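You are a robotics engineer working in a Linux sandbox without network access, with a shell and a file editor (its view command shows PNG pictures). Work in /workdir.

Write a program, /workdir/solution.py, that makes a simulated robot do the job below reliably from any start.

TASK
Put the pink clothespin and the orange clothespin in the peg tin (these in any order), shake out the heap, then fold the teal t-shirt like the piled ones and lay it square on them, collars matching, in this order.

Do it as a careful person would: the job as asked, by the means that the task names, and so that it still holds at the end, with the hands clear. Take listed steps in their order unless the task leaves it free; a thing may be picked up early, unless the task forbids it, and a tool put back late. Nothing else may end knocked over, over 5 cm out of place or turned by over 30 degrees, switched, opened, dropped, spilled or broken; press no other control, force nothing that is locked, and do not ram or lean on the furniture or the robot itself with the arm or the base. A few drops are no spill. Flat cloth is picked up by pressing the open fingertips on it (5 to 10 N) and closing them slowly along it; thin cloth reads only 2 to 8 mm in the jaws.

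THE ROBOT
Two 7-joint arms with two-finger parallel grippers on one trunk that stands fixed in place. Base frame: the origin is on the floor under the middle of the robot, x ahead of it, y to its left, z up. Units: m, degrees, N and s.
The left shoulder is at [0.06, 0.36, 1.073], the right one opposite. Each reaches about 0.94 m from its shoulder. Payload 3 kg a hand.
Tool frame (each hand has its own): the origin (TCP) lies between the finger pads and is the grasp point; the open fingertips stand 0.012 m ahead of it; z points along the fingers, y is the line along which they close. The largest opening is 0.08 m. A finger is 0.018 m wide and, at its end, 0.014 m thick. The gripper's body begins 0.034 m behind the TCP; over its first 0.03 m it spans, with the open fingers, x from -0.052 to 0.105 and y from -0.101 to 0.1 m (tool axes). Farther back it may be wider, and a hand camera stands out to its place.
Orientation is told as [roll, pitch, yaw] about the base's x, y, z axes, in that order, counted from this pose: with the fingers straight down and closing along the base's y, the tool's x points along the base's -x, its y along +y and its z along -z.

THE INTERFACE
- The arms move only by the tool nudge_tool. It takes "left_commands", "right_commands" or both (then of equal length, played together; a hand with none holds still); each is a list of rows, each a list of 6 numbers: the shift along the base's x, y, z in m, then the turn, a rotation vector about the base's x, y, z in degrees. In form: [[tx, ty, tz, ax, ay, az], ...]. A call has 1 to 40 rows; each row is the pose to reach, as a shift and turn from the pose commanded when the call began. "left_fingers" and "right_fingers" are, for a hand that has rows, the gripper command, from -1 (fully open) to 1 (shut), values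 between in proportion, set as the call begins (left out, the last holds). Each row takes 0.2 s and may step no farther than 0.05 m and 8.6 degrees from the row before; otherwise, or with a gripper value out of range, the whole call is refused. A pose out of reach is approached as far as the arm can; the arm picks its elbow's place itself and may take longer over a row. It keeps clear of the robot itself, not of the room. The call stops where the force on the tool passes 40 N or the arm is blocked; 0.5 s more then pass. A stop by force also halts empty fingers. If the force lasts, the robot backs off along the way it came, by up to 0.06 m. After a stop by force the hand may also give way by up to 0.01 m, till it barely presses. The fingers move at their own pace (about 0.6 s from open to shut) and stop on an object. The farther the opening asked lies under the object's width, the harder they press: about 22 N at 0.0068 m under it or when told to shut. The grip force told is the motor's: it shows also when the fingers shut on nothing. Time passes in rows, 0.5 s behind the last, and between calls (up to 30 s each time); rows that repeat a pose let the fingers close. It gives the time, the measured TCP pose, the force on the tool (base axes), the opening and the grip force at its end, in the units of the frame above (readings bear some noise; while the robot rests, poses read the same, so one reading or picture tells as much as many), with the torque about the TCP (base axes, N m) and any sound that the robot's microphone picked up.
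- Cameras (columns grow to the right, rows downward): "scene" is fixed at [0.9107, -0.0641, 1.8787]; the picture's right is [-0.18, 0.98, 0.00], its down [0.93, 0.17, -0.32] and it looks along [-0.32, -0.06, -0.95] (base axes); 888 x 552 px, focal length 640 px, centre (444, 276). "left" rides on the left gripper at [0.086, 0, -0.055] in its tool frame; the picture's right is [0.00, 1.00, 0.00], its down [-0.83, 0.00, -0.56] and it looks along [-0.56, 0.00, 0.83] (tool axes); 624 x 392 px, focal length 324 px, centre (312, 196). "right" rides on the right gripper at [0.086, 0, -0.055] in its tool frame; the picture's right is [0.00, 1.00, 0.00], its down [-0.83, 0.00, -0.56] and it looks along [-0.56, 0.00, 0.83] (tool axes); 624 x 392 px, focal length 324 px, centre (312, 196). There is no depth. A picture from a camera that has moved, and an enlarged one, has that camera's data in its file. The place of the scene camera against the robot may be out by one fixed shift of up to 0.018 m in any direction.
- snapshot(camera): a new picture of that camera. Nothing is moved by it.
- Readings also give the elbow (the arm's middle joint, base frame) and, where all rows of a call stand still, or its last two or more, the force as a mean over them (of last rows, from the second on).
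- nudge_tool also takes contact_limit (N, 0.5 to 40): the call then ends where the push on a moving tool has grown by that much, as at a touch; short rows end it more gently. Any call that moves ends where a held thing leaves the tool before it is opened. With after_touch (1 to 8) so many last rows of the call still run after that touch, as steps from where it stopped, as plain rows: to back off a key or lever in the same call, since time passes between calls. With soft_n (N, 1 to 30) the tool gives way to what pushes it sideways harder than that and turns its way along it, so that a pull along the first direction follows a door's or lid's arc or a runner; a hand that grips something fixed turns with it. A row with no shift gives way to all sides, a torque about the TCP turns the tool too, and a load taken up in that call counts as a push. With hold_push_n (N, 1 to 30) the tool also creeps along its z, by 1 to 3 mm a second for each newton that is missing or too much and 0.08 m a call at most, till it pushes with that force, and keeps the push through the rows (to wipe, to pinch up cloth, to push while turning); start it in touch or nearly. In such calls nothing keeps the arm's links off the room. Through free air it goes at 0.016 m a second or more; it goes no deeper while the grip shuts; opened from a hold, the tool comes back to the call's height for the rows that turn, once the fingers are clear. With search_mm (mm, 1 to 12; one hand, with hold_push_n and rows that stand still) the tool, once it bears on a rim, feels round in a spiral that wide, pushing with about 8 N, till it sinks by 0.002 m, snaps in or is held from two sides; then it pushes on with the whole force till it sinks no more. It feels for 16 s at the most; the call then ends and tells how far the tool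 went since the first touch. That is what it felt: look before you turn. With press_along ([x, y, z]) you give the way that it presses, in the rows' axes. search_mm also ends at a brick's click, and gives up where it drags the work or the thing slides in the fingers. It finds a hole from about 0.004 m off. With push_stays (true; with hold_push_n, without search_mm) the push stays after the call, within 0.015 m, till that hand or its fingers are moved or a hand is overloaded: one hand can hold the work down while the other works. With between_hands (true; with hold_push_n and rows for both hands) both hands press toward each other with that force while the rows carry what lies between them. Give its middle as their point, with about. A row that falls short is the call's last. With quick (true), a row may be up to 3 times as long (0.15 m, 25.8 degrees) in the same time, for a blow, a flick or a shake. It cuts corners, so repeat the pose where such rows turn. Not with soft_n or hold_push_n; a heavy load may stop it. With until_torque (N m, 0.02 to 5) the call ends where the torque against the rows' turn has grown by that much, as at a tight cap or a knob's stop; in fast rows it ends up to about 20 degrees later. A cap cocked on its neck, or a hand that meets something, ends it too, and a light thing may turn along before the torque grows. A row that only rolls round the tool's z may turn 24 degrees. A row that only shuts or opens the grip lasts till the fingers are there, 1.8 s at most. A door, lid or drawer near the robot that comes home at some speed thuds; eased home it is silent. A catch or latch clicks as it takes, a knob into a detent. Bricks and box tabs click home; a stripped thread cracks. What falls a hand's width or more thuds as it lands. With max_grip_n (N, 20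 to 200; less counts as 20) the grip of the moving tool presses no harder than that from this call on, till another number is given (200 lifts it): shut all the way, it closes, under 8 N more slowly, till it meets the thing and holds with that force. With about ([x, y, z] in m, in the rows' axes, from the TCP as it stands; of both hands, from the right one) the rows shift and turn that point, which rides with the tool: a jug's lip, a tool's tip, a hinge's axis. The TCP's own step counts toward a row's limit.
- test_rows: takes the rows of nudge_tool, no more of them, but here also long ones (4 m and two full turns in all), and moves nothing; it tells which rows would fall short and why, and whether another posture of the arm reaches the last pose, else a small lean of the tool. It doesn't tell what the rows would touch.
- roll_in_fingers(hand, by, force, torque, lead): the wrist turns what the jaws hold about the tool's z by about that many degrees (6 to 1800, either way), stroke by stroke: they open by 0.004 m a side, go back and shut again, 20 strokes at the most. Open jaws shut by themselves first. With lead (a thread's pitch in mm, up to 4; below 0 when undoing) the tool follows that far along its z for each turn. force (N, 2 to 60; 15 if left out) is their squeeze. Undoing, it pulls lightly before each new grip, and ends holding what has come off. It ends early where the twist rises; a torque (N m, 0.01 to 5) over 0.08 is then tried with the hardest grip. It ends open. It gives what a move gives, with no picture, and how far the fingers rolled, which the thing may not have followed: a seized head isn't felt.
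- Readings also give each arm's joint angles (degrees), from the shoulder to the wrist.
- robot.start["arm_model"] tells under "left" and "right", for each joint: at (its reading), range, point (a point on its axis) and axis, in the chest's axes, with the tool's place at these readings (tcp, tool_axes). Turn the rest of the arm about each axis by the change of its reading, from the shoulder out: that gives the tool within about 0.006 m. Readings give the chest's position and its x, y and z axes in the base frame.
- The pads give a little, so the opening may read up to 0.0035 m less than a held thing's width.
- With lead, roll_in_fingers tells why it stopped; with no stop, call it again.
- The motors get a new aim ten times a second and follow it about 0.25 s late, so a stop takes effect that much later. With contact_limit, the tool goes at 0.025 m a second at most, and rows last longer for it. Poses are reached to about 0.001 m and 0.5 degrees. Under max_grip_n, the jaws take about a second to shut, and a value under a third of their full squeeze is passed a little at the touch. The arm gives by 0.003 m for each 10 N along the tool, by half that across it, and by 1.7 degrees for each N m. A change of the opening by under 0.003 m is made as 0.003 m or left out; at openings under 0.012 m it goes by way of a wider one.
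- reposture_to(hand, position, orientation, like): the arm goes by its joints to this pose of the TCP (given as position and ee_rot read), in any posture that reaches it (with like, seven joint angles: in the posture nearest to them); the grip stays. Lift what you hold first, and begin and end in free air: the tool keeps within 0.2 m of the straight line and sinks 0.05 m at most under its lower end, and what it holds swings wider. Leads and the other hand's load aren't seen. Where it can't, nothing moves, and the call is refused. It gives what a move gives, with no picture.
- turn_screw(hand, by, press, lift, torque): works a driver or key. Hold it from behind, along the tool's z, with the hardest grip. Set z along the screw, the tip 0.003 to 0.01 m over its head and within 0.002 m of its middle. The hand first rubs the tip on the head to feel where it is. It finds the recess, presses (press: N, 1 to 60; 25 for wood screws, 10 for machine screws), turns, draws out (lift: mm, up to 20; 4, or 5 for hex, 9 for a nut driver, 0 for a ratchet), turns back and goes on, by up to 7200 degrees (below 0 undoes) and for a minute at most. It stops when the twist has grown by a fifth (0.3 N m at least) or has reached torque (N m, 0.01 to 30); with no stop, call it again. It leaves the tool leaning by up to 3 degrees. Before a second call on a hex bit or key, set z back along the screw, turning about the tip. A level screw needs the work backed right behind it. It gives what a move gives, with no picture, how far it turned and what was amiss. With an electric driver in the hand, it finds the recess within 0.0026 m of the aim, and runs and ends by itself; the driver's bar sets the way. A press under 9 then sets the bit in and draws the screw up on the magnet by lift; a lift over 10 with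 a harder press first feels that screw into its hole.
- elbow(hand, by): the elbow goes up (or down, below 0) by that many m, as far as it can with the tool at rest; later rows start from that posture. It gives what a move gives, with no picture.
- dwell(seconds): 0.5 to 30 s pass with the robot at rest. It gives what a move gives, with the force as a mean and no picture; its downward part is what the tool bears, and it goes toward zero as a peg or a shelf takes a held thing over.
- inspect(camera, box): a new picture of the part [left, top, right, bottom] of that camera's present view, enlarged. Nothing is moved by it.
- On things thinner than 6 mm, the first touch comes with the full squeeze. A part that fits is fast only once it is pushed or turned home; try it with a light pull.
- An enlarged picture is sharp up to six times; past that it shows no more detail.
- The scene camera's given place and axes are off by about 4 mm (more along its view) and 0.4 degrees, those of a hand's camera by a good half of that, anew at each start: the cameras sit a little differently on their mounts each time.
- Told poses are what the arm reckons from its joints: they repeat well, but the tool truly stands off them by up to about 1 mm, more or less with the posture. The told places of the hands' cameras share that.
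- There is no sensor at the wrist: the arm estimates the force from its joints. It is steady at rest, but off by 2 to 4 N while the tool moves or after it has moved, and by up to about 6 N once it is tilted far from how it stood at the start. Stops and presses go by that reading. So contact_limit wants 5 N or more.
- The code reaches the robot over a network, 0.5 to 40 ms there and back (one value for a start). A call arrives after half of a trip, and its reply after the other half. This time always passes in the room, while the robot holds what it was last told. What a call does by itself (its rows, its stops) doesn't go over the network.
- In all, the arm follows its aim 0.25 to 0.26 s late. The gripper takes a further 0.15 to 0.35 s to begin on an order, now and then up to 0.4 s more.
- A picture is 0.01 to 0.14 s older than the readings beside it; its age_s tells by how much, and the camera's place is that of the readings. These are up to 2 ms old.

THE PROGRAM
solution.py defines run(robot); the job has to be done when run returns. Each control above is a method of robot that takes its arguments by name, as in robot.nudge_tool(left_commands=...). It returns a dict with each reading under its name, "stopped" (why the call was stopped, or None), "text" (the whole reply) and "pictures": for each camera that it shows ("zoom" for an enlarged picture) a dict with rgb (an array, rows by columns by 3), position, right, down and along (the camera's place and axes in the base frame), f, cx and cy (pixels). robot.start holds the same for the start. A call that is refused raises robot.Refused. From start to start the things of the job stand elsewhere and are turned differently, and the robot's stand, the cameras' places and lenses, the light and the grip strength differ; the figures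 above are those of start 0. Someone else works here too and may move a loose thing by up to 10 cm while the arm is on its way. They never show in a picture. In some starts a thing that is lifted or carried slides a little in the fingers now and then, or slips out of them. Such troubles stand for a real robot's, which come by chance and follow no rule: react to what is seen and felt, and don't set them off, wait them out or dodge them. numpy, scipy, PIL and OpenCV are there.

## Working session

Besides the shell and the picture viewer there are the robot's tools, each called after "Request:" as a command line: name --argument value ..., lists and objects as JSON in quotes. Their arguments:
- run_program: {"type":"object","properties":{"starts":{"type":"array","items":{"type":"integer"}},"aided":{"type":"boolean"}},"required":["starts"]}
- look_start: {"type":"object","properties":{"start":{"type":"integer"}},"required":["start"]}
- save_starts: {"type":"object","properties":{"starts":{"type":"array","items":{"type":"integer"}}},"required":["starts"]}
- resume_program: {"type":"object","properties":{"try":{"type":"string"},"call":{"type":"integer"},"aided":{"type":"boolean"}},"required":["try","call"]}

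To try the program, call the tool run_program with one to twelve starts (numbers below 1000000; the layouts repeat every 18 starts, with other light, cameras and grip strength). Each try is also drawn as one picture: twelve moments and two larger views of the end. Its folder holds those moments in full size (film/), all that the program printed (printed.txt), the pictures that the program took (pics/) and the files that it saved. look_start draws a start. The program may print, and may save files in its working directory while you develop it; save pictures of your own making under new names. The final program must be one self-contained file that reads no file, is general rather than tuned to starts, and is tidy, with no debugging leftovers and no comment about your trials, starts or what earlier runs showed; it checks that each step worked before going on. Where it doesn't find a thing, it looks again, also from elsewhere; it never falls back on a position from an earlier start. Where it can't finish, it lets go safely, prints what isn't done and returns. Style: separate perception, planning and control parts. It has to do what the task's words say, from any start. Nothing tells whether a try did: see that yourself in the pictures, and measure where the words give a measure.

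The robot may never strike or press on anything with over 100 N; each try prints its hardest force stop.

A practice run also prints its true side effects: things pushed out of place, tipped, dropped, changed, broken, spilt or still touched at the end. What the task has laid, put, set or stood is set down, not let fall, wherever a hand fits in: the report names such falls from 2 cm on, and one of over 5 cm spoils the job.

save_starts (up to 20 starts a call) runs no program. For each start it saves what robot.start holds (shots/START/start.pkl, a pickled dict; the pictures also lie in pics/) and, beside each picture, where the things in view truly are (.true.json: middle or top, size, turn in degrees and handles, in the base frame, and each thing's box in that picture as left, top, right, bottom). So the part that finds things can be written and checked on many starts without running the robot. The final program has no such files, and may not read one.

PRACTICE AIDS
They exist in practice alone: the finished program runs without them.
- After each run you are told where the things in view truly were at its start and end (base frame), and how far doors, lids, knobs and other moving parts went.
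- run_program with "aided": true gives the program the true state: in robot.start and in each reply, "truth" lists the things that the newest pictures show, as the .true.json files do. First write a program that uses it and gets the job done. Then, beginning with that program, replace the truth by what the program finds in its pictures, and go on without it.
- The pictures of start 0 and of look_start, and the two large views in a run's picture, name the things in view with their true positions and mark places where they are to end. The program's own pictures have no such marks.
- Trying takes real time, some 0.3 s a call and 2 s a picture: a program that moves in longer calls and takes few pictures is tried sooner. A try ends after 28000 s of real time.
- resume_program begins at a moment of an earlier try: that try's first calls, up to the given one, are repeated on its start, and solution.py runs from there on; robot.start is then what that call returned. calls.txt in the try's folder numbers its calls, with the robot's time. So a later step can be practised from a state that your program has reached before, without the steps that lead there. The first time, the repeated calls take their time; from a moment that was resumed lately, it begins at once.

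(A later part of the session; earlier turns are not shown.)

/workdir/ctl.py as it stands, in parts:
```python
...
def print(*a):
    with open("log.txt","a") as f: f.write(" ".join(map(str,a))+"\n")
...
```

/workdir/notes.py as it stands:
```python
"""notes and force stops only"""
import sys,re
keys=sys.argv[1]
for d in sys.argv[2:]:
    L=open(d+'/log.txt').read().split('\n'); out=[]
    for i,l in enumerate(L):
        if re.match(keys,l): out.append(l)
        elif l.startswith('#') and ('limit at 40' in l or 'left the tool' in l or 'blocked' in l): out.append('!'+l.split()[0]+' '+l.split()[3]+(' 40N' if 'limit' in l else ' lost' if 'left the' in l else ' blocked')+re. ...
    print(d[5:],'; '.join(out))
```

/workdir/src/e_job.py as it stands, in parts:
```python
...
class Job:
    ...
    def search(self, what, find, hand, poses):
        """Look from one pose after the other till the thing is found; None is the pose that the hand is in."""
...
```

```bash
cd /workdir && python notes.py 'GAP|STRETCH|SPAN|TROUBLE|ENDGAP|WIDTH' runs/027_* runs/026_* | cut -c1-520
```

```text
027_start1 GAP l 0.0046; !#115 pinch:920 40Nr; GAP r 0.0034; STRETCH 0.7638; GAP l 0.0034; STRETCH 0.5675; WIDTH 0.4604; GAP l 0.0034; GAP r 0.0046; SPAN 0.3356; STRETCH 0.3764; GAP l 0.0049; GAP r 0.0072; ENDGAP 0.0072 0.3161 -0.1478 -3.0206; SPAN 0.2456; STRETCH 0.2639
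027_start10 GAP l 0.0047; !#125 pinch:920 40Nr; GAP r 0.0045; STRETCH 0.7356; GAP l 0.0032; STRETCH 0.5139; WIDTH 0.4484; GAP l 0.0045; GAP r 0.0045; SPAN 0.3271; STRETCH 0.3662; GAP l 0.0065; GAP r 0.0067; ENDGAP 0.0067 0.3287 -0.1349 -1.8203; SPAN 0.2456; !#188 stretch:939 lostl; STRETCH 0.2859; TROUBLE the shirt slipped out of the fingers; GAP l 0.0085; TROUBLE the shirt's lowest corner was not found; GAP l 0.0067; TROUBLE the shirt's lowest corner was not found; GAP l 0.0057; TROUBLE the shirt's lowest corner w
027_start11 GAP l 0.005; !#99 pinch:920 40Nr; GAP r 0.0055; STRETCH 0.7394; GAP l 0.0038; STRETCH 0.5691; WIDTH 0.3988; WIDTH 0.4088; WIDTH 0.3744; GAP l 0.0041; GAP r 0.0046; SPAN 0.3411; STRETCH 0.382; GAP l 0.0053; GAP r 0.0077; ENDGAP 0.0077 0.3319 -0.1448 -2.9363; SPAN 0.2459; STRETCH 0.2574; !#184 slide_pile:876 40Nr
027_start12 GAP l 0.0051; GAP r 0.004; STRETCH 0.732; GAP l 0.004; STRETCH 0.5689; WIDTH 0.4244; GAP l 0.0024; GAP r 0.0043; SPAN 0.3409; STRETCH 0.3801; GAP l 0.0058; GAP r 0.0079; ENDGAP 0.0079 0.3188 -0.1349 -4.211; SPAN 0.2463; !#176 stretch:939 lostl; STRETCH 0.2863; TROUBLE the shirt slipped out of the fingers; GAP l 0.009; TROUBLE the shirt's lowest corner was not found; GAP l 0.007; TROUBLE the shirt's lowest corner was not found; GAP l 0.0065; TROUBLE the shirt's lowest corner was not found
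027_start15 GAP l 0.0045; GAP r 0.0041; STRETCH 0.7208; GAP l 0.0036; STRETCH 0.5516; WIDTH 0.4108; WIDTH 0.4128; WIDTH 0.4144; GAP l 0.0035; GAP r 0.0039; SPAN 0.339; STRETCH 0.3788; GAP l 0.0041; GAP r 0.0064; ENDGAP 0.0064 0.3195 -0.1416 -2.9646; SPAN 0.2462; STRETCH 0.2595
027_start16 GAP l 0.0038; GAP r 0.0072; STRETCH 0.7617; GAP l 0.0041; STRETCH 0.57; WIDTH 0.442; GAP l 0.0038; GAP r 0.0046; SPAN 0.3382; STRETCH 0.377; GAP l 0.0067; GAP r 0.0081; ENDGAP 0.0081 0.3117 -0.1271 -5.4355; SPAN 0.2451; STRETCH 0.261
027_start17 GAP l 0.0067; !#113 pinch:920 40Nr; GAP r 0.0037; STRETCH 0.7779; GAP l 0.0025; STRETCH 0.585; WIDTH 0.4364; GAP l 0.004; GAP r 0.0037; SPAN 0.339; STRETCH 0.3785; GAP l 0.005; GAP r 0.0065; ENDGAP 0.0065 0.3275 -0.1542 -5.7849; SPAN 0.2461; STRETCH 0.2591
027_start2 GAP l 0.0046; !#111 pinch:920 40Nr; GAP r 0.0046; STRETCH 0.7603; GAP l 0.003; STRETCH 0.5809; WIDTH 0.4284; GAP l 0.0027; GAP r 0.0042; SPAN 0.3384; STRETCH 0.3783; GAP l 0.0042; GAP r 0.0084; ENDGAP 0.0084 0.3454 -0.1594 -4.9325; SPAN 0.2442; STRETCH 0.2708
027_start5 GAP l 0.009; GAP r 0.0081; STRETCH 0.725; GAP l 0.003; STRETCH 0.527; WIDTH 0.4448; GAP l 0.0042; GAP r 0.0051; SPAN 0.3382; STRETCH 0.3776; GAP l 0.0042; GAP r 0.0087; ENDGAP 0.0087 0.3204 -0.126 -3.5245; SPAN 0.2452; STRETCH 0.2686
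027_start6 GAP l 0.0083; GAP r 0.007; STRETCH 0.7487; GAP l 0.0038; !#128 stretch:939 lostr; STRETCH 0.6183; TROUBLE the shirt slipped out of the fingers; GAP l 0.007; GAP r 0.0041; STRETCH 0.7444; TROUBLE the shoulder was not found; GAP l 0.0076; GAP r 0.0079; STRETCH 0.719; TROUBLE the shoulder was not found; GAP l 0.0079; TROUBLE the shirt's lowest corner was not found
027_start7 GAP l 0.007; GAP r 0.0047; STRETCH 0.7696; GAP l 0.0037; STRETCH 0.5912; WIDTH 0.4368; GAP l 0.003; GAP r 0.005; SPAN 0.338; STRETCH 0.378; GAP l 0.0053; GAP r 0.008; ENDGAP 0.008 0.3101 -0.1545 -5.9969; SPAN 0.2448; STRETCH 0.2831
027_start9 GAP l 0.007; GAP r 0.0036; STRETCH 0.7668; GAP l 0.0034; STRETCH 0.592; WIDTH 0.4408; GAP l 0.0042; GAP r 0.0048; SPAN 0.3396; STRETCH 0.3782; GAP l 0.0042; GAP r 0.0059; ENDGAP 0.0059 0.3179 -0.124 -1.1313; SPAN 0.2471; STRETCH 0.2676
026_start0 STRETCH 0.7689; STRETCH 0.5851; WIDTH 0.4368; SPAN 0.34; STRETCH 0.3789; ENDGAP 0.0074 0.3235 -0.1454; SPAN 0.2468; STRETCH 0.258
026_start1 !#106 pinch:822 40Nr; STRETCH 0.7633; STRETCH 0.606; WIDTH 0.4468; SPAN 0.3398; STRETCH 0.3788; ENDGAP 0.0068 0.3413 -0.1662; SPAN 0.2481; STRETCH 0.2679
026_start13 !#113 pinch:822 40Nr; STRETCH 0.7407; STRETCH 0.5948; WIDTH 0.4444; SPAN 0.3395; STRETCH 0.3795; ENDGAP 0.0076 0.3261 -0.1294; SPAN 0.2453; STRETCH 0.2711
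026_start14 STRETCH 0.7581; STRETCH 0.563; WIDTH 0.4308; SPAN 0.3382; STRETCH 0.3778; ENDGAP 0.0065 0.3176 -0.1346; SPAN 0.2475; STRETCH 0.2581
026_start17 STRETCH 0.7161; STRETCH 0.5694; WIDTH 0.4208; SPAN 0.3396; STRETCH 0.3788; ENDGAP 0.0063 0.3366 -0.1463; SPAN 0.2464; STRETCH 0.2647
026_start2 STRETCH 0.7401; STRETCH 0.5662; WIDTH 0.4348; SPAN 0.3401; STRETCH 0.378; ENDGAP 0.0061 0.3145 -0.1464; SPAN 0.245; STRETCH 0.2778
026_start3 STRETCH 0.7559; STRETCH 0.5516; WIDTH 0.4252; SPAN 0.3382; STRETCH 0.3772; ENDGAP 0.0068 0.3322 -0.1454; SPAN 0.2439; STRETCH 0.2635; !#178 slide_pile:795 40Nr
026_start4 STRETCH 0.7473; STRETCH 0.5815; WIDTH 0.4364; SPAN 0.3389; STRETCH 0.3787; ENDGAP 0.0065 0.3281 -0.1445; SPAN 0.2467; STRETCH 0.2699
026_start5 STRETCH 0.7554; STRETCH 0.5817; WIDTH 0.4348; SPAN 0.3392; STRETCH 0.3802; ENDGAP 0.0084 0.3338 -0.146; SPAN 0.2468; STRETCH 0.2631
026_start7 STRETCH 0.7494; STRETCH 0.5983; WIDTH 0.4488; SPAN 0.3382; STRETCH 0.3778; ENDGAP 0.007 0.336 -0.128; SPAN 0.2465; STRETCH 0.2786
026_start8 !#117 pinch:822 40Nr; STRETCH 0.7433; STRETCH 0.583; WIDTH 0.4348; SPAN 0.3376; STRETCH 0.3771; ENDGAP 0.0073 0.318 -0.1466; SPAN 0.2462; STRETCH 0.2651
026_start9 !#98 pinch:822 40Nr; STRETCH 0.7482; STRETCH 0.5812; WIDTH 0.4284
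```

```bash
cd /workdir && grep -v PIC runs/027_start5/log.txt | sed -n '/take_lobe/,$p' | cut -c1-200 | sed -n '1,215p' | grep -v "^  *[lr] .*XXXX" | awk '{print}' | cut -c1-170 | head -150
```

```text
#114 [139.7s rt409] take_lobe:971 fold_shirt:1125 stop=None
     l [0.8033, 0.1024, 1.0006] [-0.1, 0.1, 1.6] F [-0.3, 0.1, 1.2] gap 0.0036 q [13.1, 56.1, 13.6, 43.2, -11.2, 81.8, 24.0]
     r [0.5632, -0.3962, 1.101] [0.0, -0.5, 69.0] F [0.6, 0.1, 1.3] gap 0.0798 q [14.7, -9.1, -18.1, 124.0, -2.6, 64.5, -71.1]
#115 [141.4s rt421] pinch:916 take_lobe:972 stop=None
     l [0.7954, 0.086, 0.7824] [0.0, 0.1, 3.1] F [-0.4, -0.2, 0.7] gap 0.0453 q [14.6, 69.1, 11.1, 51.7, -11.9, 60.3, 27.6]
     r [0.563, -0.3963, 1.1006] [0.0, -0.4, 68.8] F [0.1, 1.3, 0.0] gap 0.0798 q [14.6, -9.1, -18.0, 124.1, -2.7, 64.5, -70.8]
#116 [143.3s rt460] press:629 pinch:918 stop=None
     l [0.796, 0.0861, 0.7666] [-0.2, 0.1, 3.0] F [0.3, 0.0, 2.7] gap 0.0453 q [14.8, 71.4, 11.0, 49.8, -11.8, 59.8, 27.4]
     r [0.5631, -0.3962, 1.1006] [0.0, -0.4, 68.8] F [0.2, 1.3, -0.1] gap 0.0798 q [14.6, -9.1, -18.0, 124.1, -2.6, 64.5, -70.8]
#117 [145.3s rt499] press:629 pinch:918 stop=None
     l [0.7966, 0.086, 0.7651] [-0.6, 0.0, 3.0] F [0.4, 0.3, 7.3] gap 0.045 q [14.7, 71.4, 11.1, 50.0, -11.6, 59.2, 27.2]
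     r [0.563, -0.3962, 1.1007] [0.0, -0.4, 68.8] F [0.2, 1.3, -0.3] gap 0.0798 q [14.6, -9.1, -18.0, 124.1, -2.6, 64.5, -70.8]
#118 [152.0s rt649] pinch:920 take_lobe:972 stop=None
     l [0.7969, 0.0847, 0.7656] [-0.5, -0.3, 3.2] F [-1.6, -0.9, 9.0] gap 0.009 q [14.8, 71.4, 10.9, 50.0, -11.7, 59.0, 27.5]
     r [0.563, -0.3963, 1.1007] [0.0, -0.4, 68.8] F [0.3, 1.4, -0.2] gap 0.0798 q [14.6, -9.1, -18.0, 124.1, -2.6, 64.5, -70.8]
GAP l 0.009
#119 [152.8s rt668] pinch:924 take_lobe:972 stop=None
     l [0.7969, 0.0847, 0.7656] [-0.5, -0.3, 3.2] F [-1.5, -1.2, 9.0] gap 0.009 q [14.8, 71.4, 10.9, 50.0, -11.7, 59.0, 27.5]
     r [0.563, -0.3963, 1.1007] [0.0, -0.4, 68.8] F [0.2, 1.3, -0.3] gap 0.0798 q [14.6, -9.1, -18.0, 124.1, -2.6, 64.5, -70.8]
#120 [158.1s rt793] take_lobe:974 fold_shirt:1125 stop=None
     l [0.6685, -0.0492, 1.5947] [-58.9, -85.4, 25.5] F [0.3, 1.1, 3.0] gap 0.0051 q [17.4, 16.5, 20.8, 62.0, -16.3, 15.1, 14.0]
     r [0.5635, -0.3964, 1.1005] [0.0, -0.4, 68.8] F [0.4, -0.5, -0.3] gap 0.0798 q [14.6, -9.1, -18.0, 124.0, -2.6, 64.5, -70.8]
#121 [160.2s rt830] take_lobe:976 fold_shirt:1125 stop=None
     l [0.6683, -0.0495, 1.5959] [-61.1, -85.4, 27.8] F [-1.1, 0.7, 2.4] gap 0.0051 q [17.8, 16.6, 20.3, 61.8, -16.2, 15.0, 14.1]
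     r [0.5636, -0.397, 1.1005] [0.0, -0.4, 68.7] F [0.9, -0.4, -1.0] gap 0.0798 q [14.6, -9.1, -18.0, 124.0, -2.6, 64.5, -70.9]
#122 [162.6s rt877] take_tail:981 fold_shirt:1126 stop=None
     l [0.6381, 0.1715, 1.3951] [-8.2, -69.6, -8.8] F [0.0, -0.3, 2.7] gap 0.0051 q [8.3, -16.4, 9.7, 120.5, 9.0, 6.0, -3.3]
     r [0.6141, -0.2159, 1.0302] [0.1, -0.2, 84.2] F [-0.1, -0.1, -1.1] gap 0.0798 q [22.9, 6.6, -8.6, 116.6, 1.4, 56.9, -70.6]
TAIL [0.598, -0.0089] 86.1111
#124 [164.9s rt921] pinch:916 take_tail:986 stop=None
     l [0.6379, 0.1701, 1.3949] [-8.3, -69.7, -8.9] F [0.0, 0.1, 1.4] gap 0.0051 q [8.5, -16.3, 9.6, 120.4, 9.1, 5.8, -3.4]
     r [0.6032, 0.0145, 0.7825] [-0.3, -0.3, 88.9] F [-0.5, 0.4, 0.1] gap 0.0549 q [35.7, 42.9, -1.2, 100.6, 1.5, 36.1, -55.2]
#125 [166.9s rt951] press:629 pinch:918 stop=None
     l [0.6379, 0.1704, 1.3949] [-8.3, -69.7, -8.9] F [0.0, 0.6, 0.8] gap 0.0051 q [8.5, -16.3, 9.6, 120.4, 9.1, 5.9, -3.5]
     r [0.6034, 0.0148, 0.7647] [-0.2, -0.4, 89.0] F [-1.4, -2.0, 6.1] gap 0.0552 q [35.4, 45.2, -0.9, 99.6, 1.5, 34.8, -55.4]
#126 [173.6s rt1051] pinch:920 take_tail:986 stop=None
     l [0.6379, 0.1704, 1.3949] [-8.3, -69.7, -8.9] F [0.2, 1.5, 1.3] gap 0.0051 q [8.5, -16.3, 9.6, 120.4, 9.1, 5.8, -3.5]
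     r [0.6034, 0.0154, 0.7645] [0.1, -0.7, 89.2] F [1.3, 0.5, 4.8] gap 0.0081 q [35.0, 45.2, -0.4, 99.5, 1.6, 35.0, -55.8]
GAP r 0.0081
#127 [174.3s rt1061] pinch:924 take_tail:986 stop=None
     l [0.6379, 0.1704, 1.3949] [-8.3, -69.7, -8.9] F [0.1, 1.5, 1.5] gap 0.0051 q [8.5, -16.3, 9.6, 120.4, 9.1, 5.9, -3.5]
     r [0.6034, 0.0154, 0.7645] [0.1, -0.7, 89.2] F [1.3, 0.5, 4.8] gap 0.0081 q [35.0, 45.2, -0.4, 99.5, 1.6, 35.0, -55.8]
#128 [178.5s rt1136] lay_diagonal:991 fold_shirt:1127 stop=None
     l [0.5582, 0.3006, 1.3561] [35.5, -0.2, -89.6] F [0.5, -1.8, 1.1] gap 0.0051 q [21.9, -28.1, -10.2, 117.3, -13.9, 56.0, -73.9]
     r [0.5596, -0.3501, 1.357] [-34.6, 0.2, 90.0] F [1.0, 1.5, -0.4] gap 0.0075 q [19.7, -28.6, -13.5, 116.9, -11.8, 56.9, -80.8]
#129 [180.9s rt1178] stretch:939 lay_diagonal:993 stop=stopped in row 2 (right hand): the force on the tool changed by as much as was asked; the commanded pose now lies o
     l [0.5585, 0.3376, 1.3551] [35.7, 0.1, -89.6] F [-0.2, -1.9, 1.7] gap 0.0051 q [21.2, -29.3, -13.3, 118.1, -13.6, 55.4, -77.9]
     r [0.5597, -0.3874, 1.357] [-35.0, 0.0, 90.0] F [2.5, 3.5, -0.8] gap 0.0075 q [19.2, -29.3, -17.0, 117.1, -11.1, 56.2, -85.0]
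STRETCH 0.725
#130 [185.4s rt1267] lay_diagonal:996 fold_shirt:1127 stop=None
     l [0.8599, 0.191, 0.8802] [34.8, 0.0, -90.0] F [-1.2, -0.7, 3.3] gap 0.0051 q [25.4, 51.9, -16.0, 83.6, 8.1, 12.3, -78.3]
     r [0.8397, -0.3845, 0.9513] [-35.1, 0.0, 90.0] F [3.3, -0.4, 1.2] gap 0.0075 q [10.7, 37.8, -12.5, 95.9, 26.6, 13.1, -111.0]
#131 [187.9s rt1314] lay_diagonal:997 fold_shirt:1127 stop=None
     l [0.8605, 0.1901, 0.8798] [34.8, 0.0, -90.0] F [-0.9, -1.0, 2.9] gap 0.0498 q [25.5, 52.1, -16.0, 83.3, 8.1, 12.4, -78.2]
     r [0.8398, -0.3855, 0.9512] [-35.0, 0.0, 89.9] F [2.7, 0.1, 0.4] gap 0.0075 q [10.6, 37.8, -12.5, 95.8, 26.6, 13.1, -111.0]
#132 [189.4s rt1343] lay_diagonal:998 fold_shirt:1127 stop=None
     l [0.7999, 0.2004, 1.0497] [34.9, 0.0, -89.9] F [-0.6, -1.0, 1.7] gap 0.0498 q [31.7, 26.3, -21.3, 100.4, 1.6, 21.0, -75.9]
     r [0.8398, -0.3853, 0.9513] [-35.0, 0.0, 89.9] F [1.5, -0.1, 0.3] gap 0.0075 q [10.6, 37.8, -12.5, 95.8, 26.6, 13.1, -111.0]
#133 [191.1s rt1378] look_from:726 search:732 stop=None
     l [0.5502, 0.0502, 1.0999] [0.1, -0.4, 0.1] F [-0.5, -1.8, 0.2] gap 0.0498 q [70.0, 5.3, -38.9, 109.0, 3.4, 66.6, 30.0]
     r [0.8397, -0.3853, 0.951] [-35.0, 0.0, 89.9] F [2.8, 0.6, -0.8] gap 0.0075 q [10.6, 37.8, -12.5, 95.9, 26.6, 13.1, -111.0]
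NECK [0.7892, 0.1818] 127.9653 0.0029
#135 [193.5s rt1428] pinch:916 take_shoulder:1004 stop=None
     l [0.6761, -0.0338, 0.7817] [-0.2, -0.1, -52.1] F [-0.4, -0.6, -0.6] gap 0.0396 q [47.7, 56.9, -20.3, 77.5, 22.7, 49.5, -31.0]
     r [0.8398, -0.3853, 0.9512] [-35.1, 0.0, 89.9] F [2.6, 2.0, -0.6] gap 0.0075 q [10.6, 37.8, -12.5, 95.8, 26.5, 13.1, -111.0]
#136 [195.4s rt1463] press:629 pinch:918 stop=None
     l [0.6766, -0.0336, 0.7648] [0.0, -0.3, -52.1] F [-1.1, -0.6, 8.5] gap 0.0396 q [47.2, 58.8, -19.6, 76.8, 22.9, 48.0, -31.0]
     r [0.8396, -0.3852, 0.9513] [-35.1, 0.0, 89.9] F [2.7, 2.2, -0.5] gap 0.0075 q [10.6, 37.8, -12.5, 95.8, 26.5, 13.1, -111.0]
#137 [202.2s rt1601] pinch:920 take_shoulder:1004 stop=None
     l [0.677, -0.0339, 0.7649] [0.2, -0.4, -52.1] F [2.2, -0.9, 7.6] gap 0.003 q [47.3, 58.8, -19.6, 76.8, 22.8, 47.8, -30.9]
     r [0.8397, -0.3852, 0.9512] [-35.1, 0.0, 89.9] F [2.8, 2.1, -0.5] gap 0.0075 q [10.6, 37.8, -12.5, 95.8, 26.5, 13.1, -111.0]
GAP l 0.003
#138 [202.9s rt1614] pinch:924 take_shoulder:1004 stop=None
     l [0.677, -0.0338, 0.7649] [0.2, -0.4, -52.1] F [2.2, -0.8, 7.6] gap 0.003 q [47.3, 58.8, -19.6, 76.8, 22.8, 47.8, -30.9]
     r [0.8397, -0.3853, 0.9512] [-35.1, 0.0, 89.9] F [2.7, 2.0, -0.6] gap 0.0075 q [10.6, 37.8, -12.5, 95.8, 26.5, 13.1, -111.0]
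#139 [206.2s rt1683] shake_out:1009 fold_shirt:1129 stop=None
     l [0.5991, 0.0549, 1.3556] [29.6, -15.4, -94.1] F [-0.9, -1.9, 0.0] gap 0.003 q [56.5, -6.7, -25.0, 95.5, -4.4, 57.5, -57.8]
     r [0.5996, -0.4359, 1.3611] [-25.0, 3.3, 89.4] F [1.6, -1.1, -1.2] gap 0.0075 q [17.8, -15.9, -21.2, 100.2, -7.8, 69.6, -93.0]
#140 [207.9s rt1704] stretch:939 shake_out:1011 stop=stopped in row 1 (right hand): the force on the tool changed by as much as was asked; the commanded pose now lies on 
     l [0.5992, 0.0736, 1.3545] [29.6, -15.5, -93.8] F [0.2, -1.8, 1.6] gap 0.003 q [60.8, -8.9, -29.9, 97.5, -5.8, 57.2, -58.1]
     r [0.6, -0.4534, 1.3616] [-25.0, 3.3, 89.5] F [2.6, 2.1, -0.8] gap 0.0075 q [17.3, -15.3, -22.6, 99.5, -7.0, 69.5, -95.2]
STRETCH 0.527
#141 [211.2s rt1737] shake_out:1013 fold_shirt:1129 stop=None
     l [0.4, 0.0952, 1.3604] [11.8, -9.2, -91.1] F [-0.1, -0.5, -0.3] gap 0.003 q [59.6, -28.6, -14.6, 107.5, -8.8, 85.5, -44.8]
     r [0.3992, -0.4288, 1.3596] [-14.8, 2.9, 89.6] F [0.2, 1.3, -1.0] gap 0.0075 q [13.8, -43.1, -13.4, 117.0, -12.7, 90.4, -88.9]
#142 [214.0s rt1787] shake_out:1014 fold_shirt:1129 stop=None
     l [0.7408, 0.095, 0.9518] [16.5, -6.2, -91.1] F [-0.5, -0.5, 0.7] gap 0.0027 q [44.6, 34.3, -26.6, 97.1, 23.9, 35.7, -83.4]
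     r [0.7402, -0.4284, 0.9497] [-15.1, 1.8, 89.5] F [0.7, 0.7, 0.9] gap 0.0075 q [13.0, 26.1, -19.9, 107.8, 14.3, 33.0, -104.6]
#143 [216.5s rt1836] shake_out:1015 fold_shirt:1129 stop=None
     l [0.5357, 0.0952, 0.7761] [12.9, -7.0, -91.1] F [-0.9, -0.8, 1.2] gap 0.003 q [42.6, 31.2, -7.2, 132.4, 39.8, 2.8, -92.9]
     r [0.5347, -0.4283, 0.8144] [-15.2, 2.1, 89.5] F [2.9, -0.7, 1.7] gap 0.0078 q [-1.3, 18.4, -1.7, 148.3, 26.0, -2.1, -118.7]
WIDTH 0.4448
#145 [217.9s rt1866] let_go:932 shake_out:1020 stop=None
     l [0.5357, 0.0952, 0.7759] [13.1, -7.4, -91.2] F [0.0, -0.1, -0.1] gap 0.0348 q [41.3, 31.1, -5.8, 132.5, 40.3, 2.0, -93.8]
     r [0.5347, -0.4283, 0.8142] [-15.2, 2.1, 89.5] F [1.5, -1.3, 1.4] gap 0.0348 q [-1.3, 18.4, -1.7, 148.3, 26.0, -2.1, -118.7]
#146 [219.2s rt1893] let_go:933 shake_out:1020 stop=None
     l [0.5358, 0.0951, 0.8766] [13.0, -7.3, -91.1] F [-0.2, 0.7, -0.1] gap 0.0348 q [59.3, 16.6, -26.8, 137.4, 26.7, 14.1, -81.0]
     r [0.5338, -0.4289, 0.9136] [-15.0, 2.2, 89.5] F [1.0, 0.7, -0.3] gap 0.0348 q [17.2, 0.4, -25.4, 151.2, 0.0, 13.3, -98.0]
#147 [221.4s rt1900] take_waist:1027 fold_shirt:1130 stop=None
     l [0.4998, -0.0195, 1.2703] [-0.1, -0.3, -0.3] F [0.2, -0.5, -0.5] gap 0.0348 q [83.9, 7.4, -47.1, 82.6, 5.3, 92.0, 37.0]
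     r [0.4596, -0.4206, 1.2691] [-0.1, 0.1, -0.2] F [0.9, 0.1, -1.9] gap 0.0348 q [-0.4, -26.7, -6.1, 116.3, -2.8, 90.4, -5.7]
NECKFIT [0.7689, 0.1628] 88.3514 0.0008
CROSS [0.7583, -0.173] -1.8141 [0.7506, -0.4389] 86.1859 [-0.222, 0.226] -0.2014 0.1368
#150 [224.1s rt1908] take_waist:1038 fold_shirt:1130 stop=None
     l [0.5003, 0.1003, 0.9508] [0.1, -18.0, -15.2] F [0.1, -0.3, 0.8] gap 0.0348 q [49.0, -0.7, -19.0, 145.5, -15.3, 18.4, 28.6]
     r [0.4601, -0.4204, 1.2692] [-0.1, 0.2, -0.2] F [1.8, -0.7, 0.3] gap 0.0348 q [-0.4, -26.6, -6.0, 116.2, -2.8, 90.4, -5.7]
#151 [228.0s rt1915] take_waist:1039 fold_shirt:1130 stop=None
     l [0.5003, 0.1001, 0.9507] [0.1, -17.9, -15.2] F [0.7, 0.0, 0.1] gap 0.0348 q [49.0, -0.7, -19.0, 145.4, -15.3, 18.6, 28.6]
     r [0.8707, -0.1768, 0.889] [0.1, 20.2, 175.0] F [0.8, 0.0, 0.9] gap 0.0348 q [-0.7, 58.9, 23.1, 63.1, -35.6, 44.8, -144.3]
#152 [229.5s rt1918] take_waist:1040 fold_shirt:1130 stop=None
     l [0.5297, -0.0662, 0.8592] [0.2, -17.8, -15.1] F [-1.3, 0.1, 1.0] gap 0.0348 q [54.6, 28.1, -12.2, 120.0, -10.6, 17.2, 39.1]
     r [0.8701, -0.1775, 0.8901] [0.0, 20.2, 174.9] F [1.3, -0.5, 0.5] gap 0.0348 q [-0.8, 58.6, 23.1, 63.4, -35.6, 44.7, -144.2]
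#153 [231.0s rt1925] pinch:916 take_waist:1041 stop=None
     l [0.5448, -0.1621, 0.7791] [-0.2, -24.0, -21.7] F [-0.8, 0.2, 2.2] gap 0.0498 q [58.6, 48.1, -12.6, 101.6, -12.7, 10.2, 42.3]
     r [0.8702, -0.1771, 0.8901] [0.0, 20.2, 174.9] F [1.3, 0.3, 0.3] gap 0.0348 q [-0.7, 58.7, 23.1, 63.3, -35.5, 44.7, -144.3]
#154 [232.9s rt1957] press:629 pinch:918 stop=None
     l [0.5496, -0.1638, 0.7671] [-0.1, -24.0, -21.7] F [-1.2, -1.2, 3.8] gap 0.0498 q [58.1, 50.2, -12.4, 99.7, -12.6, 10.0, 42.1]
     r [0.8702, -0.1772, 0.8901] [0.0, 20.2, 174.9] F [1.4, 0.2, 0.3] gap 0.0348 q [-0.7, 58.7, 23.1, 63.4, -35.5, 44.7, -144.3]
#155 [234.9s rt1985] press:629 pinch:918 stop=None
     l [0.5507, -0.1646, 0.7668] [0.1, -24.0, -21.8] F [-2.1, 0.1, 7.6] gap 0.0501 q [58.3, 50.5, -12.6, 99.2, -12.6, 10.3, 42.2]
     r [0.8702, -0.1772, 0.8901] [0.0, 20.2, 174.9] F [1.4, 0.2, 0.2] gap 0.0348 q [-0.7, 58.7, 23.1, 63.3, -35.5, 44.7, -144.3]
#156 [241.6s rt2099] pinch:920 take_waist:1041 stop=None
     l [0.5516, -0.1648, 0.767] [-0.1, -24.2, -21.5] F [-0.7, -1.2, 7.8] gap 0.0042 q [58.3, 50.5, -12.7, 99.3, -12.5, 9.9, 42.4]
     r [0.8702, -0.1772, 0.8901] [0.0, 20.2, 174.9] F [1.4, 0.2, 0.5] gap 0.0348 q [-0.8, 58.7, 23.1, 63.4, -35.5, 44.7, -144.3]
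GAP l 0.0042
#157 [242.3s rt2114] pinch:924 take_waist:1041 stop=None
     l [0.5516, -0.1648, 0.767] [-0.1, -24.2, -21.5] F [-0.6, -1.3, 7.7] gap 0.0042 q [58.3, 50.5, -12.7, 99.3, -12.5, 9.9, 42.4]
     r [0.8702, -0.1772, 0.8901] [0.0, 20.2, 174.9] F [1.3, 0.2, 0.4] gap 0.0348 q [-0.8, 58.7, 23.1, 63.4, -35.5, 44.7, -144.3]
#158 [243.6s rt2137] pinch:916 take_waist:1042 stop=None
     l [0.5516, -0.1647, 0.767] [-0.1, -24.2, -21.5] F [-1.2, -1.2, 8.1] gap 0.0042 q [58.3, 50.5, -12.7, 99.3, -12.5, 9.9, 42.4]
     r [0.8814, -0.1767, 0.78] [-0.1, 23.9, 175.4] F [1.6, 0.9, 0.4] gap 0.0498 q [2.5, 72.2, 18.5, 55.1, -39.1, 35.0, -141.8]
#159 [245.5s rt2172] press:629 pinch:918 stop=None
     l [0.5515, -0.1648, 0.767] [-0.1, -24.3, -21.5] F [-0.8, -1.2, 7.2] gap 0.0042 q [58.3, 50.6, -12.7, 99.2, -12.5, 9.9, 42.4]
     r [0.8893, -0.177, 0.7669] [-0.1, 24.0, 175.3] F [-1.1, -0.6, 7.2] gap 0.0498 q [3.6, 77.0, 18.7, 48.1, -38.2, 36.7, -143.9]
#160 [252.3s rt2319] pinch:920 take_waist:1042 stop=None
     l [0.5515, -0.1648, 0.767] [-0.1, -24.2, -21.6] F [-0.8, -0.9, 7.3] gap 0.0042 q [58.3, 50.5, -12.7, 99.2, -12.5, 9.9, 42.4]
     r [0.8895, -0.1763, 0.7669] [-0.1, 24.2, 175.1] F [1.9, -0.4, 5.7] gap 0.0051 q [3.7, 77.0, 18.5, 48.1, -38.2, 36.5, -143.6]
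GAP r 0.0051
#161 [253.0s rt2336] pinch:924 take_waist:1042 stop=None
     l [0.5515, -0.1648, 0.767] [-0.1, -24.3, -21.6] F [-0.8, -1.1, 7.3] gap 0.0042 q [58.3, 50.5, -12.7, 99.2, -12.5, 9.9, 42.4]
     r [0.8895, -0.1763, 0.7669] [-0.1, 24.2, 175.1] F [1.9, -0.3, 5.7] gap 0.0051 q [3.7, 77.0, 18.5, 48.1, -38.2, 36.5, -143.6]
#162 [256.9s rt2445] lay_doubled:1055 fold_shirt:1130 stop=None
     l [0.6966, 0.0491, 1.1865] [16.7, -6.5, -95.5] F [-0.1, -0.2, 0.4] gap 0.0039 q [19.7, 16.5, 7.5, 85.1, -2.5, 60.6, -67.1]
     r [0.7834, -0.2789, 1.1851] [-11.9, 0.8, 101.5] F [1.5, 1.4, -0.4] gap 0.0042 q [-10.6, 26.7, 23.6, 70.2, -11.3, 73.2, -89.8]
SPAN 0.3382
#163 [258.2s rt2473] stretch:939 lay_doubled:1057 stop=None
     l [0.6914, 0.0677, 1.1864] [16.8, -6.6, -96.0] F [-0.9, -1.1, 0.4] gap 0.0039 q [18.3, 13.9, 7.3, 88.9, -1.4, 59.3, -69.3]
     r [0.7885, -0.2972, 1.1859] [-11.9, 0.8, 101.7] F [1.3, 1.9, -1.1] gap 0.0042 q [-11.6, 27.6, 23.3, 68.7, -11.0, 73.8, -91.7]
STRETCH 0.3776
#164 [260.4s rt2515] lay_doubled:1059 fold_shirt:1130 stop=None
```

```bash
cd /workdir && ls runs/027_start1; for d in runs/027_* runs/026_start{1,13,8,9}; do echo $d $(grep -ih "force" $d/*.txt | grep -v "^#" | grep -iv "stop=" | grep -i "hardest" | head -1 | cut -c1-200); done; python - <<'E'
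import re,glob
for d in sorted(glob.glob('runs/027_*'))+sorted(glob.glob('runs/026_*')):
    L=open(d+'/log.txt').read().split('\n')
    for i,l in enumerate(L):
        if re.search(r'pinch:\d+ take_tail',l) and 'press' in L[i-3]:
            print(d[5:], L[i-1][5:90], '|', 'STOP '+l[l.index('stop=')+5:][:150] if 'None' not in l else '', L[i+2][5:30], re.search(r'gap \S+',L[i+2]).group(0)); break
E
```

```text
calls.txt
film
film.png
log.txt
pics
printed.txt
solution.py
runs/027_start1
runs/027_start10
runs/027_start11
runs/027_start12
runs/027_start15
runs/027_start16
runs/027_start17
runs/027_start2
runs/027_start5
runs/027_start6
runs/027_start7
runs/027_start9
runs/026_start1
runs/026_start13
runs/026_start8
runs/026_start9
027_start1 r [0.6368, -0.0044, 0.7627] [-0.1, -0.1, 89.9] F [-3.6, -2.1, 8.4] gap 0.0547 q [37.4 | STOP stopped in row 1 (right hand): the force on the tool passed its limit at 40 N (the readings are from after the stop); the commanded pose is now the me r [0.6377, -0.0034, 0.762 gap 0.016
027_start10 r [0.6044, -0.0197, 0.7621] [-0.1, -0.3, 89.3] F [-4.3, -2.1, 8.5] gap 0.055 q [33.3, | STOP stopped in row 1 (right hand): the force on the tool passed its limit at 40 N (the readings are from after the stop); the commanded pose is now the me r [0.6041, -0.0189, 0.762 gap 0.0045
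027_start11 r [0.6176, 0.0135, 0.7621] [0.0, 0.0, 88.8] F [-1.8, -1.3, 5.8] gap 0.0547 q [34.5, 4 | STOP stopped in row 1 (right hand): the force on the tool passed its limit at 40 N (the readings are from after the stop); the commanded pose is now the me r [0.6181, 0.0136, 0.7622 gap 0.007
027_start12 r [0.5998, 0.0598, 0.7667] [0.4, -0.5, 89.7] F [0.8, -3.8, 8.7] gap 0.055 q [36.6, 48 |  r [0.5996, 0.0605, 0.767] gap 0.004
027_start15 r [0.612, 0.0196, 0.765] [-0.6, -0.7, 89.1] F [-3.3, -1.5, 7.2] gap 0.0549 q [35.6, 4 |  r [0.6124, 0.0195, 0.7645 gap 0.0041
027_start16 r [0.6008, 0.0011, 0.7641] [-0.1, -0.5, 88.9] F [0.1, 0.9, 8.3] gap 0.0548 q [24.4, 4 |  r [0.601, 0.0013, 0.7641] gap 0.0072
027_start17 r [0.6226, -0.0035, 0.7624] [0.0, 0.0, 89.8] F [-0.2, -1.3, 7.2] gap 0.055 q [35.2, 4 | STOP stopped in row 1 (right hand): the force on the tool passed its limit at 40 N (the readings are from after the stop); the commanded pose is now the me r [0.6234, -0.0037, 0.762 gap 0.0483
027_start2 r [0.5984, -0.0098, 0.7635] [0.1, -0.5, 89.2] F [-1.0, -1.8, 10.3] gap 0.0551 q [23.6 | STOP stopped in row 1 (right hand): the force on the tool passed its limit at 40 N (the readings are from after the stop); the commanded pose is now the me r [0.5974, -0.0099, 0.762 gap 0.0046
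027_start5 r [0.6034, 0.0148, 0.7647] [-0.2, -0.4, 89.0] F [-1.4, -2.0, 6.1] gap 0.0552 q [35.4, |  r [0.6034, 0.0154, 0.7645 gap 0.0081
027_start6 r [0.6251, -0.0011, 0.7632] [-0.7, -0.3, 88.9] F [-1.7, 0.5, 7.5] gap 0.0547 q [31.6, |  r [0.6257, -0.0007, 0.763 gap 0.007
027_start7 r [0.6526, -0.0501, 0.7646] [0.1, -1.0, 89.4] F [-1.4, -0.7, 7.9] gap 0.0553 q [28.8, |  r [0.6527, -0.0495, 0.765 gap 0.0047
027_start9 r [0.6348, 0.0089, 0.7628] [-0.3, -0.4, 91.1] F [-1.5, -2.4, 8.3] gap 0.0543 q [30.5, |  r [0.6332, 0.0087, 0.7619 gap 0.0036
026_start0 r [0.6343, -0.0031, 0.7642] [0.1, -0.7, 89.2] F [-1.0, 0.6, 5.5] gap 0.055 q [30.3, 4 |  r [0.6341, -0.0029, 0.764 gap 0.0045
026_start1 r [0.6275, 0.004, 0.7626] [-0.1, 0.0, 90.2] F [-0.8, -0.9, 6.8] gap 0.0547 q [31.2, 4 | STOP stopped in row 1 (right hand): the force on the tool passed its limit at 40 N (the readings are from after the stop); the commanded pose is now the me r [0.6281, 0.0054, 0.7625 gap 0.0289
026_start13 r [0.6155, -0.0082, 0.762] [0.1, -0.1, 89.9] F [-0.6, -2.6, 9.4] gap 0.055 q [43.2, 4 | STOP stopped in row 1 (right hand): the force on the tool passed its limit at 40 N (the readings are from after the stop); the commanded pose is now the me r [0.6161, -0.0072, 0.761 gap 0.0058
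026_start14 r [0.6124, -0.0382, 0.7638] [-0.2, -0.3, 89.8] F [1.0, -1.3, 6.9] gap 0.0548 q [32.5, |  r [0.6134, -0.0382, 0.764 gap 0.0049
026_start17 r [0.6268, 0.0164, 0.7642] [-0.2, -0.3, 89.1] F [-0.3, -1.8, 7.9] gap 0.055 q [34.2,  |  r [0.6263, 0.0164, 0.7642 gap 0.0037
026_start2 r [0.6016, 0.0024, 0.7632] [-0.9, -0.8, 89.2] F [-2.9, -0.5, 9.1] gap 0.0551 q [24.5, |  r [0.6028, 0.0027, 0.7638 gap 0.0042
026_start3 r [0.6399, 0.0078, 0.7659] [0.3, -0.6, 89.4] F [-2.6, 1.2, 6.1] gap 0.0547 q [30.7, 4 |  r [0.64, 0.0082, 0.7662]  gap 0.0042
026_start4 r [0.6384, -0.0452, 0.7645] [-0.2, -0.7, 89.1] F [0.6, -0.4, 7.3] gap 0.0551 q [29.3, |  r [0.638, -0.0447, 0.7646 gap 0.0061
026_start5 r [0.6059, -0.0032, 0.7649] [-0.2, 0.0, 89.9] F [1.3, -0.4, 4.5] gap 0.0549 q [36.4,  |  r [0.606, -0.0029, 0.765] gap 0.006
026_start7 r [0.655, -0.0423, 0.7643] [0.0, -0.4, 89.4] F [-1.4, 0.5, 7.1] gap 0.0548 q [29.6, 4 |  r [0.6541, -0.0421, 0.763 gap 0.0047
026_start8 r [0.6571, 0.0019, 0.7619] [0.1, 0.0, 89.9] F [-1.3, -0.2, 7.8] gap 0.0551 q [33.9, 5 | STOP stopped in row 1 (right hand): the force on the tool passed its limit at 40 N (the readings are from after the stop); the commanded pose is now the me r [0.658, 0.002, 0.7619]  gap 0.0058
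026_start9 r [0.6373, -0.0363, 0.762] [0.1, -0.5, 89.2] F [-2.4, -1.6, 7.9] gap 0.0554 q [29.4,  | STOP stopped in row 1 (right hand): the force on the tool passed its limit at 40 N (the readings are from after the stop); the commanded pose is now the me r [0.638, -0.0358, 0.762] gap 0.0213
```

```bash
cd /workdir && cat clear.py; python mock2.py 0 2>&1 | tail -30
```

```text
from kin import *
def segs(h,q):
    P,T,pts,axs=fk(h,q,True)
    return [pts[1],pts[3],pts[5],pts[6],P-0.10*T[:,2],P]
def clearance(ql,qr):
    def dense(S): return np.array([a+(b-a)*t for a,b in zip(S,S[1:]) for t in np.linspace(0,1,8)])
    A,B=dense(segs('left',ql)),dense(segs('right',qr)); D=np.linalg.norm(A[:,None]-B[None],axis=2); i,j=np.unravel_index(D.argmin(),D.shape)
    return round(D.min(),3),i//8,j//8
call 55 slide_pile:879 bring_pile:889 right short 0.000 dq 37 [ 0.417 -0.461  0.93 ] [ 21. -22. -43. 162. -18.  34. -50.]
call 57 slide_pile:873 bring_pile:889 right short 0.000 dq 36 [ 0.425 -0.453  0.792] [  31.   17.  -35.  155.   63.   16. -110.]
call 61 slide_pile:879 bring_pile:889 right short 0.000 dq 38 [ 0.453 -0.496  0.93 ] [ 34. -17. -58. 154. -15.  34. -55.]
call 89 shake_out:1014 fold_shirt:1129 right short 0.000 dq 40 [ 0.74  -0.461  0.95 ] [  33.   35.  -46.  105.   38.   40. -122.]
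call 93 take_waist:1027 fold_shirt:1130 left short 0.000 dq 46 [ 0.5  -0.02  1.27] [ 86.   8. -50.  82.   6.  93.  37.]
call 93 take_waist:1027 fold_shirt:1130 right short 0.000 dq 44 [ 0.46 -0.42  1.27] [ 100.   46. -136.  114.   31.  101.  -40.]
  repost left [ 30.  -1.   0. 146. -15.  18.  29.] (np.float64(0.454), np.int64(1), np.int64(0))
  repost right [  -4.   58.   25.   66.  -37.   44. -145.] (np.float64(0.41), np.int64(4), np.int64(1))
   clearance press:629 pinch:918 (np.float64(0.187), np.int64(2), np.int64(1))
   clearance pinch:920 take_waist:1042 (np.float64(0.187), np.int64(2), np.int64(1))
   clearance pinch:924 take_waist:1042 (np.float64(0.187), np.int64(2), np.int64(1))
call 117 let_go:933 take_fold_end:1079 right short 0.000 dq 33 [ 0.445 -0.293  0.915] [-13. -14.  27. 165.  18.  17. -89.]
   clearance lay_on_pile:1106 fold_shirt:1133 (np.float64(0.181), np.int64(2), np.int64(1))
time 227.9 {'put_pins_in_tin': 0, 'slide_pile': 59, 'take_lobe': 82, 'take_tail': 101, 'lay_diagonal': 110, 'take_shoulder': 121, 'shake_out': 129, 'take_waist': 141, 'lay_doubled': 164, 'take_fold_end': 175, 'take_collar_end': 188, 'lay_on_pile': 198}
```

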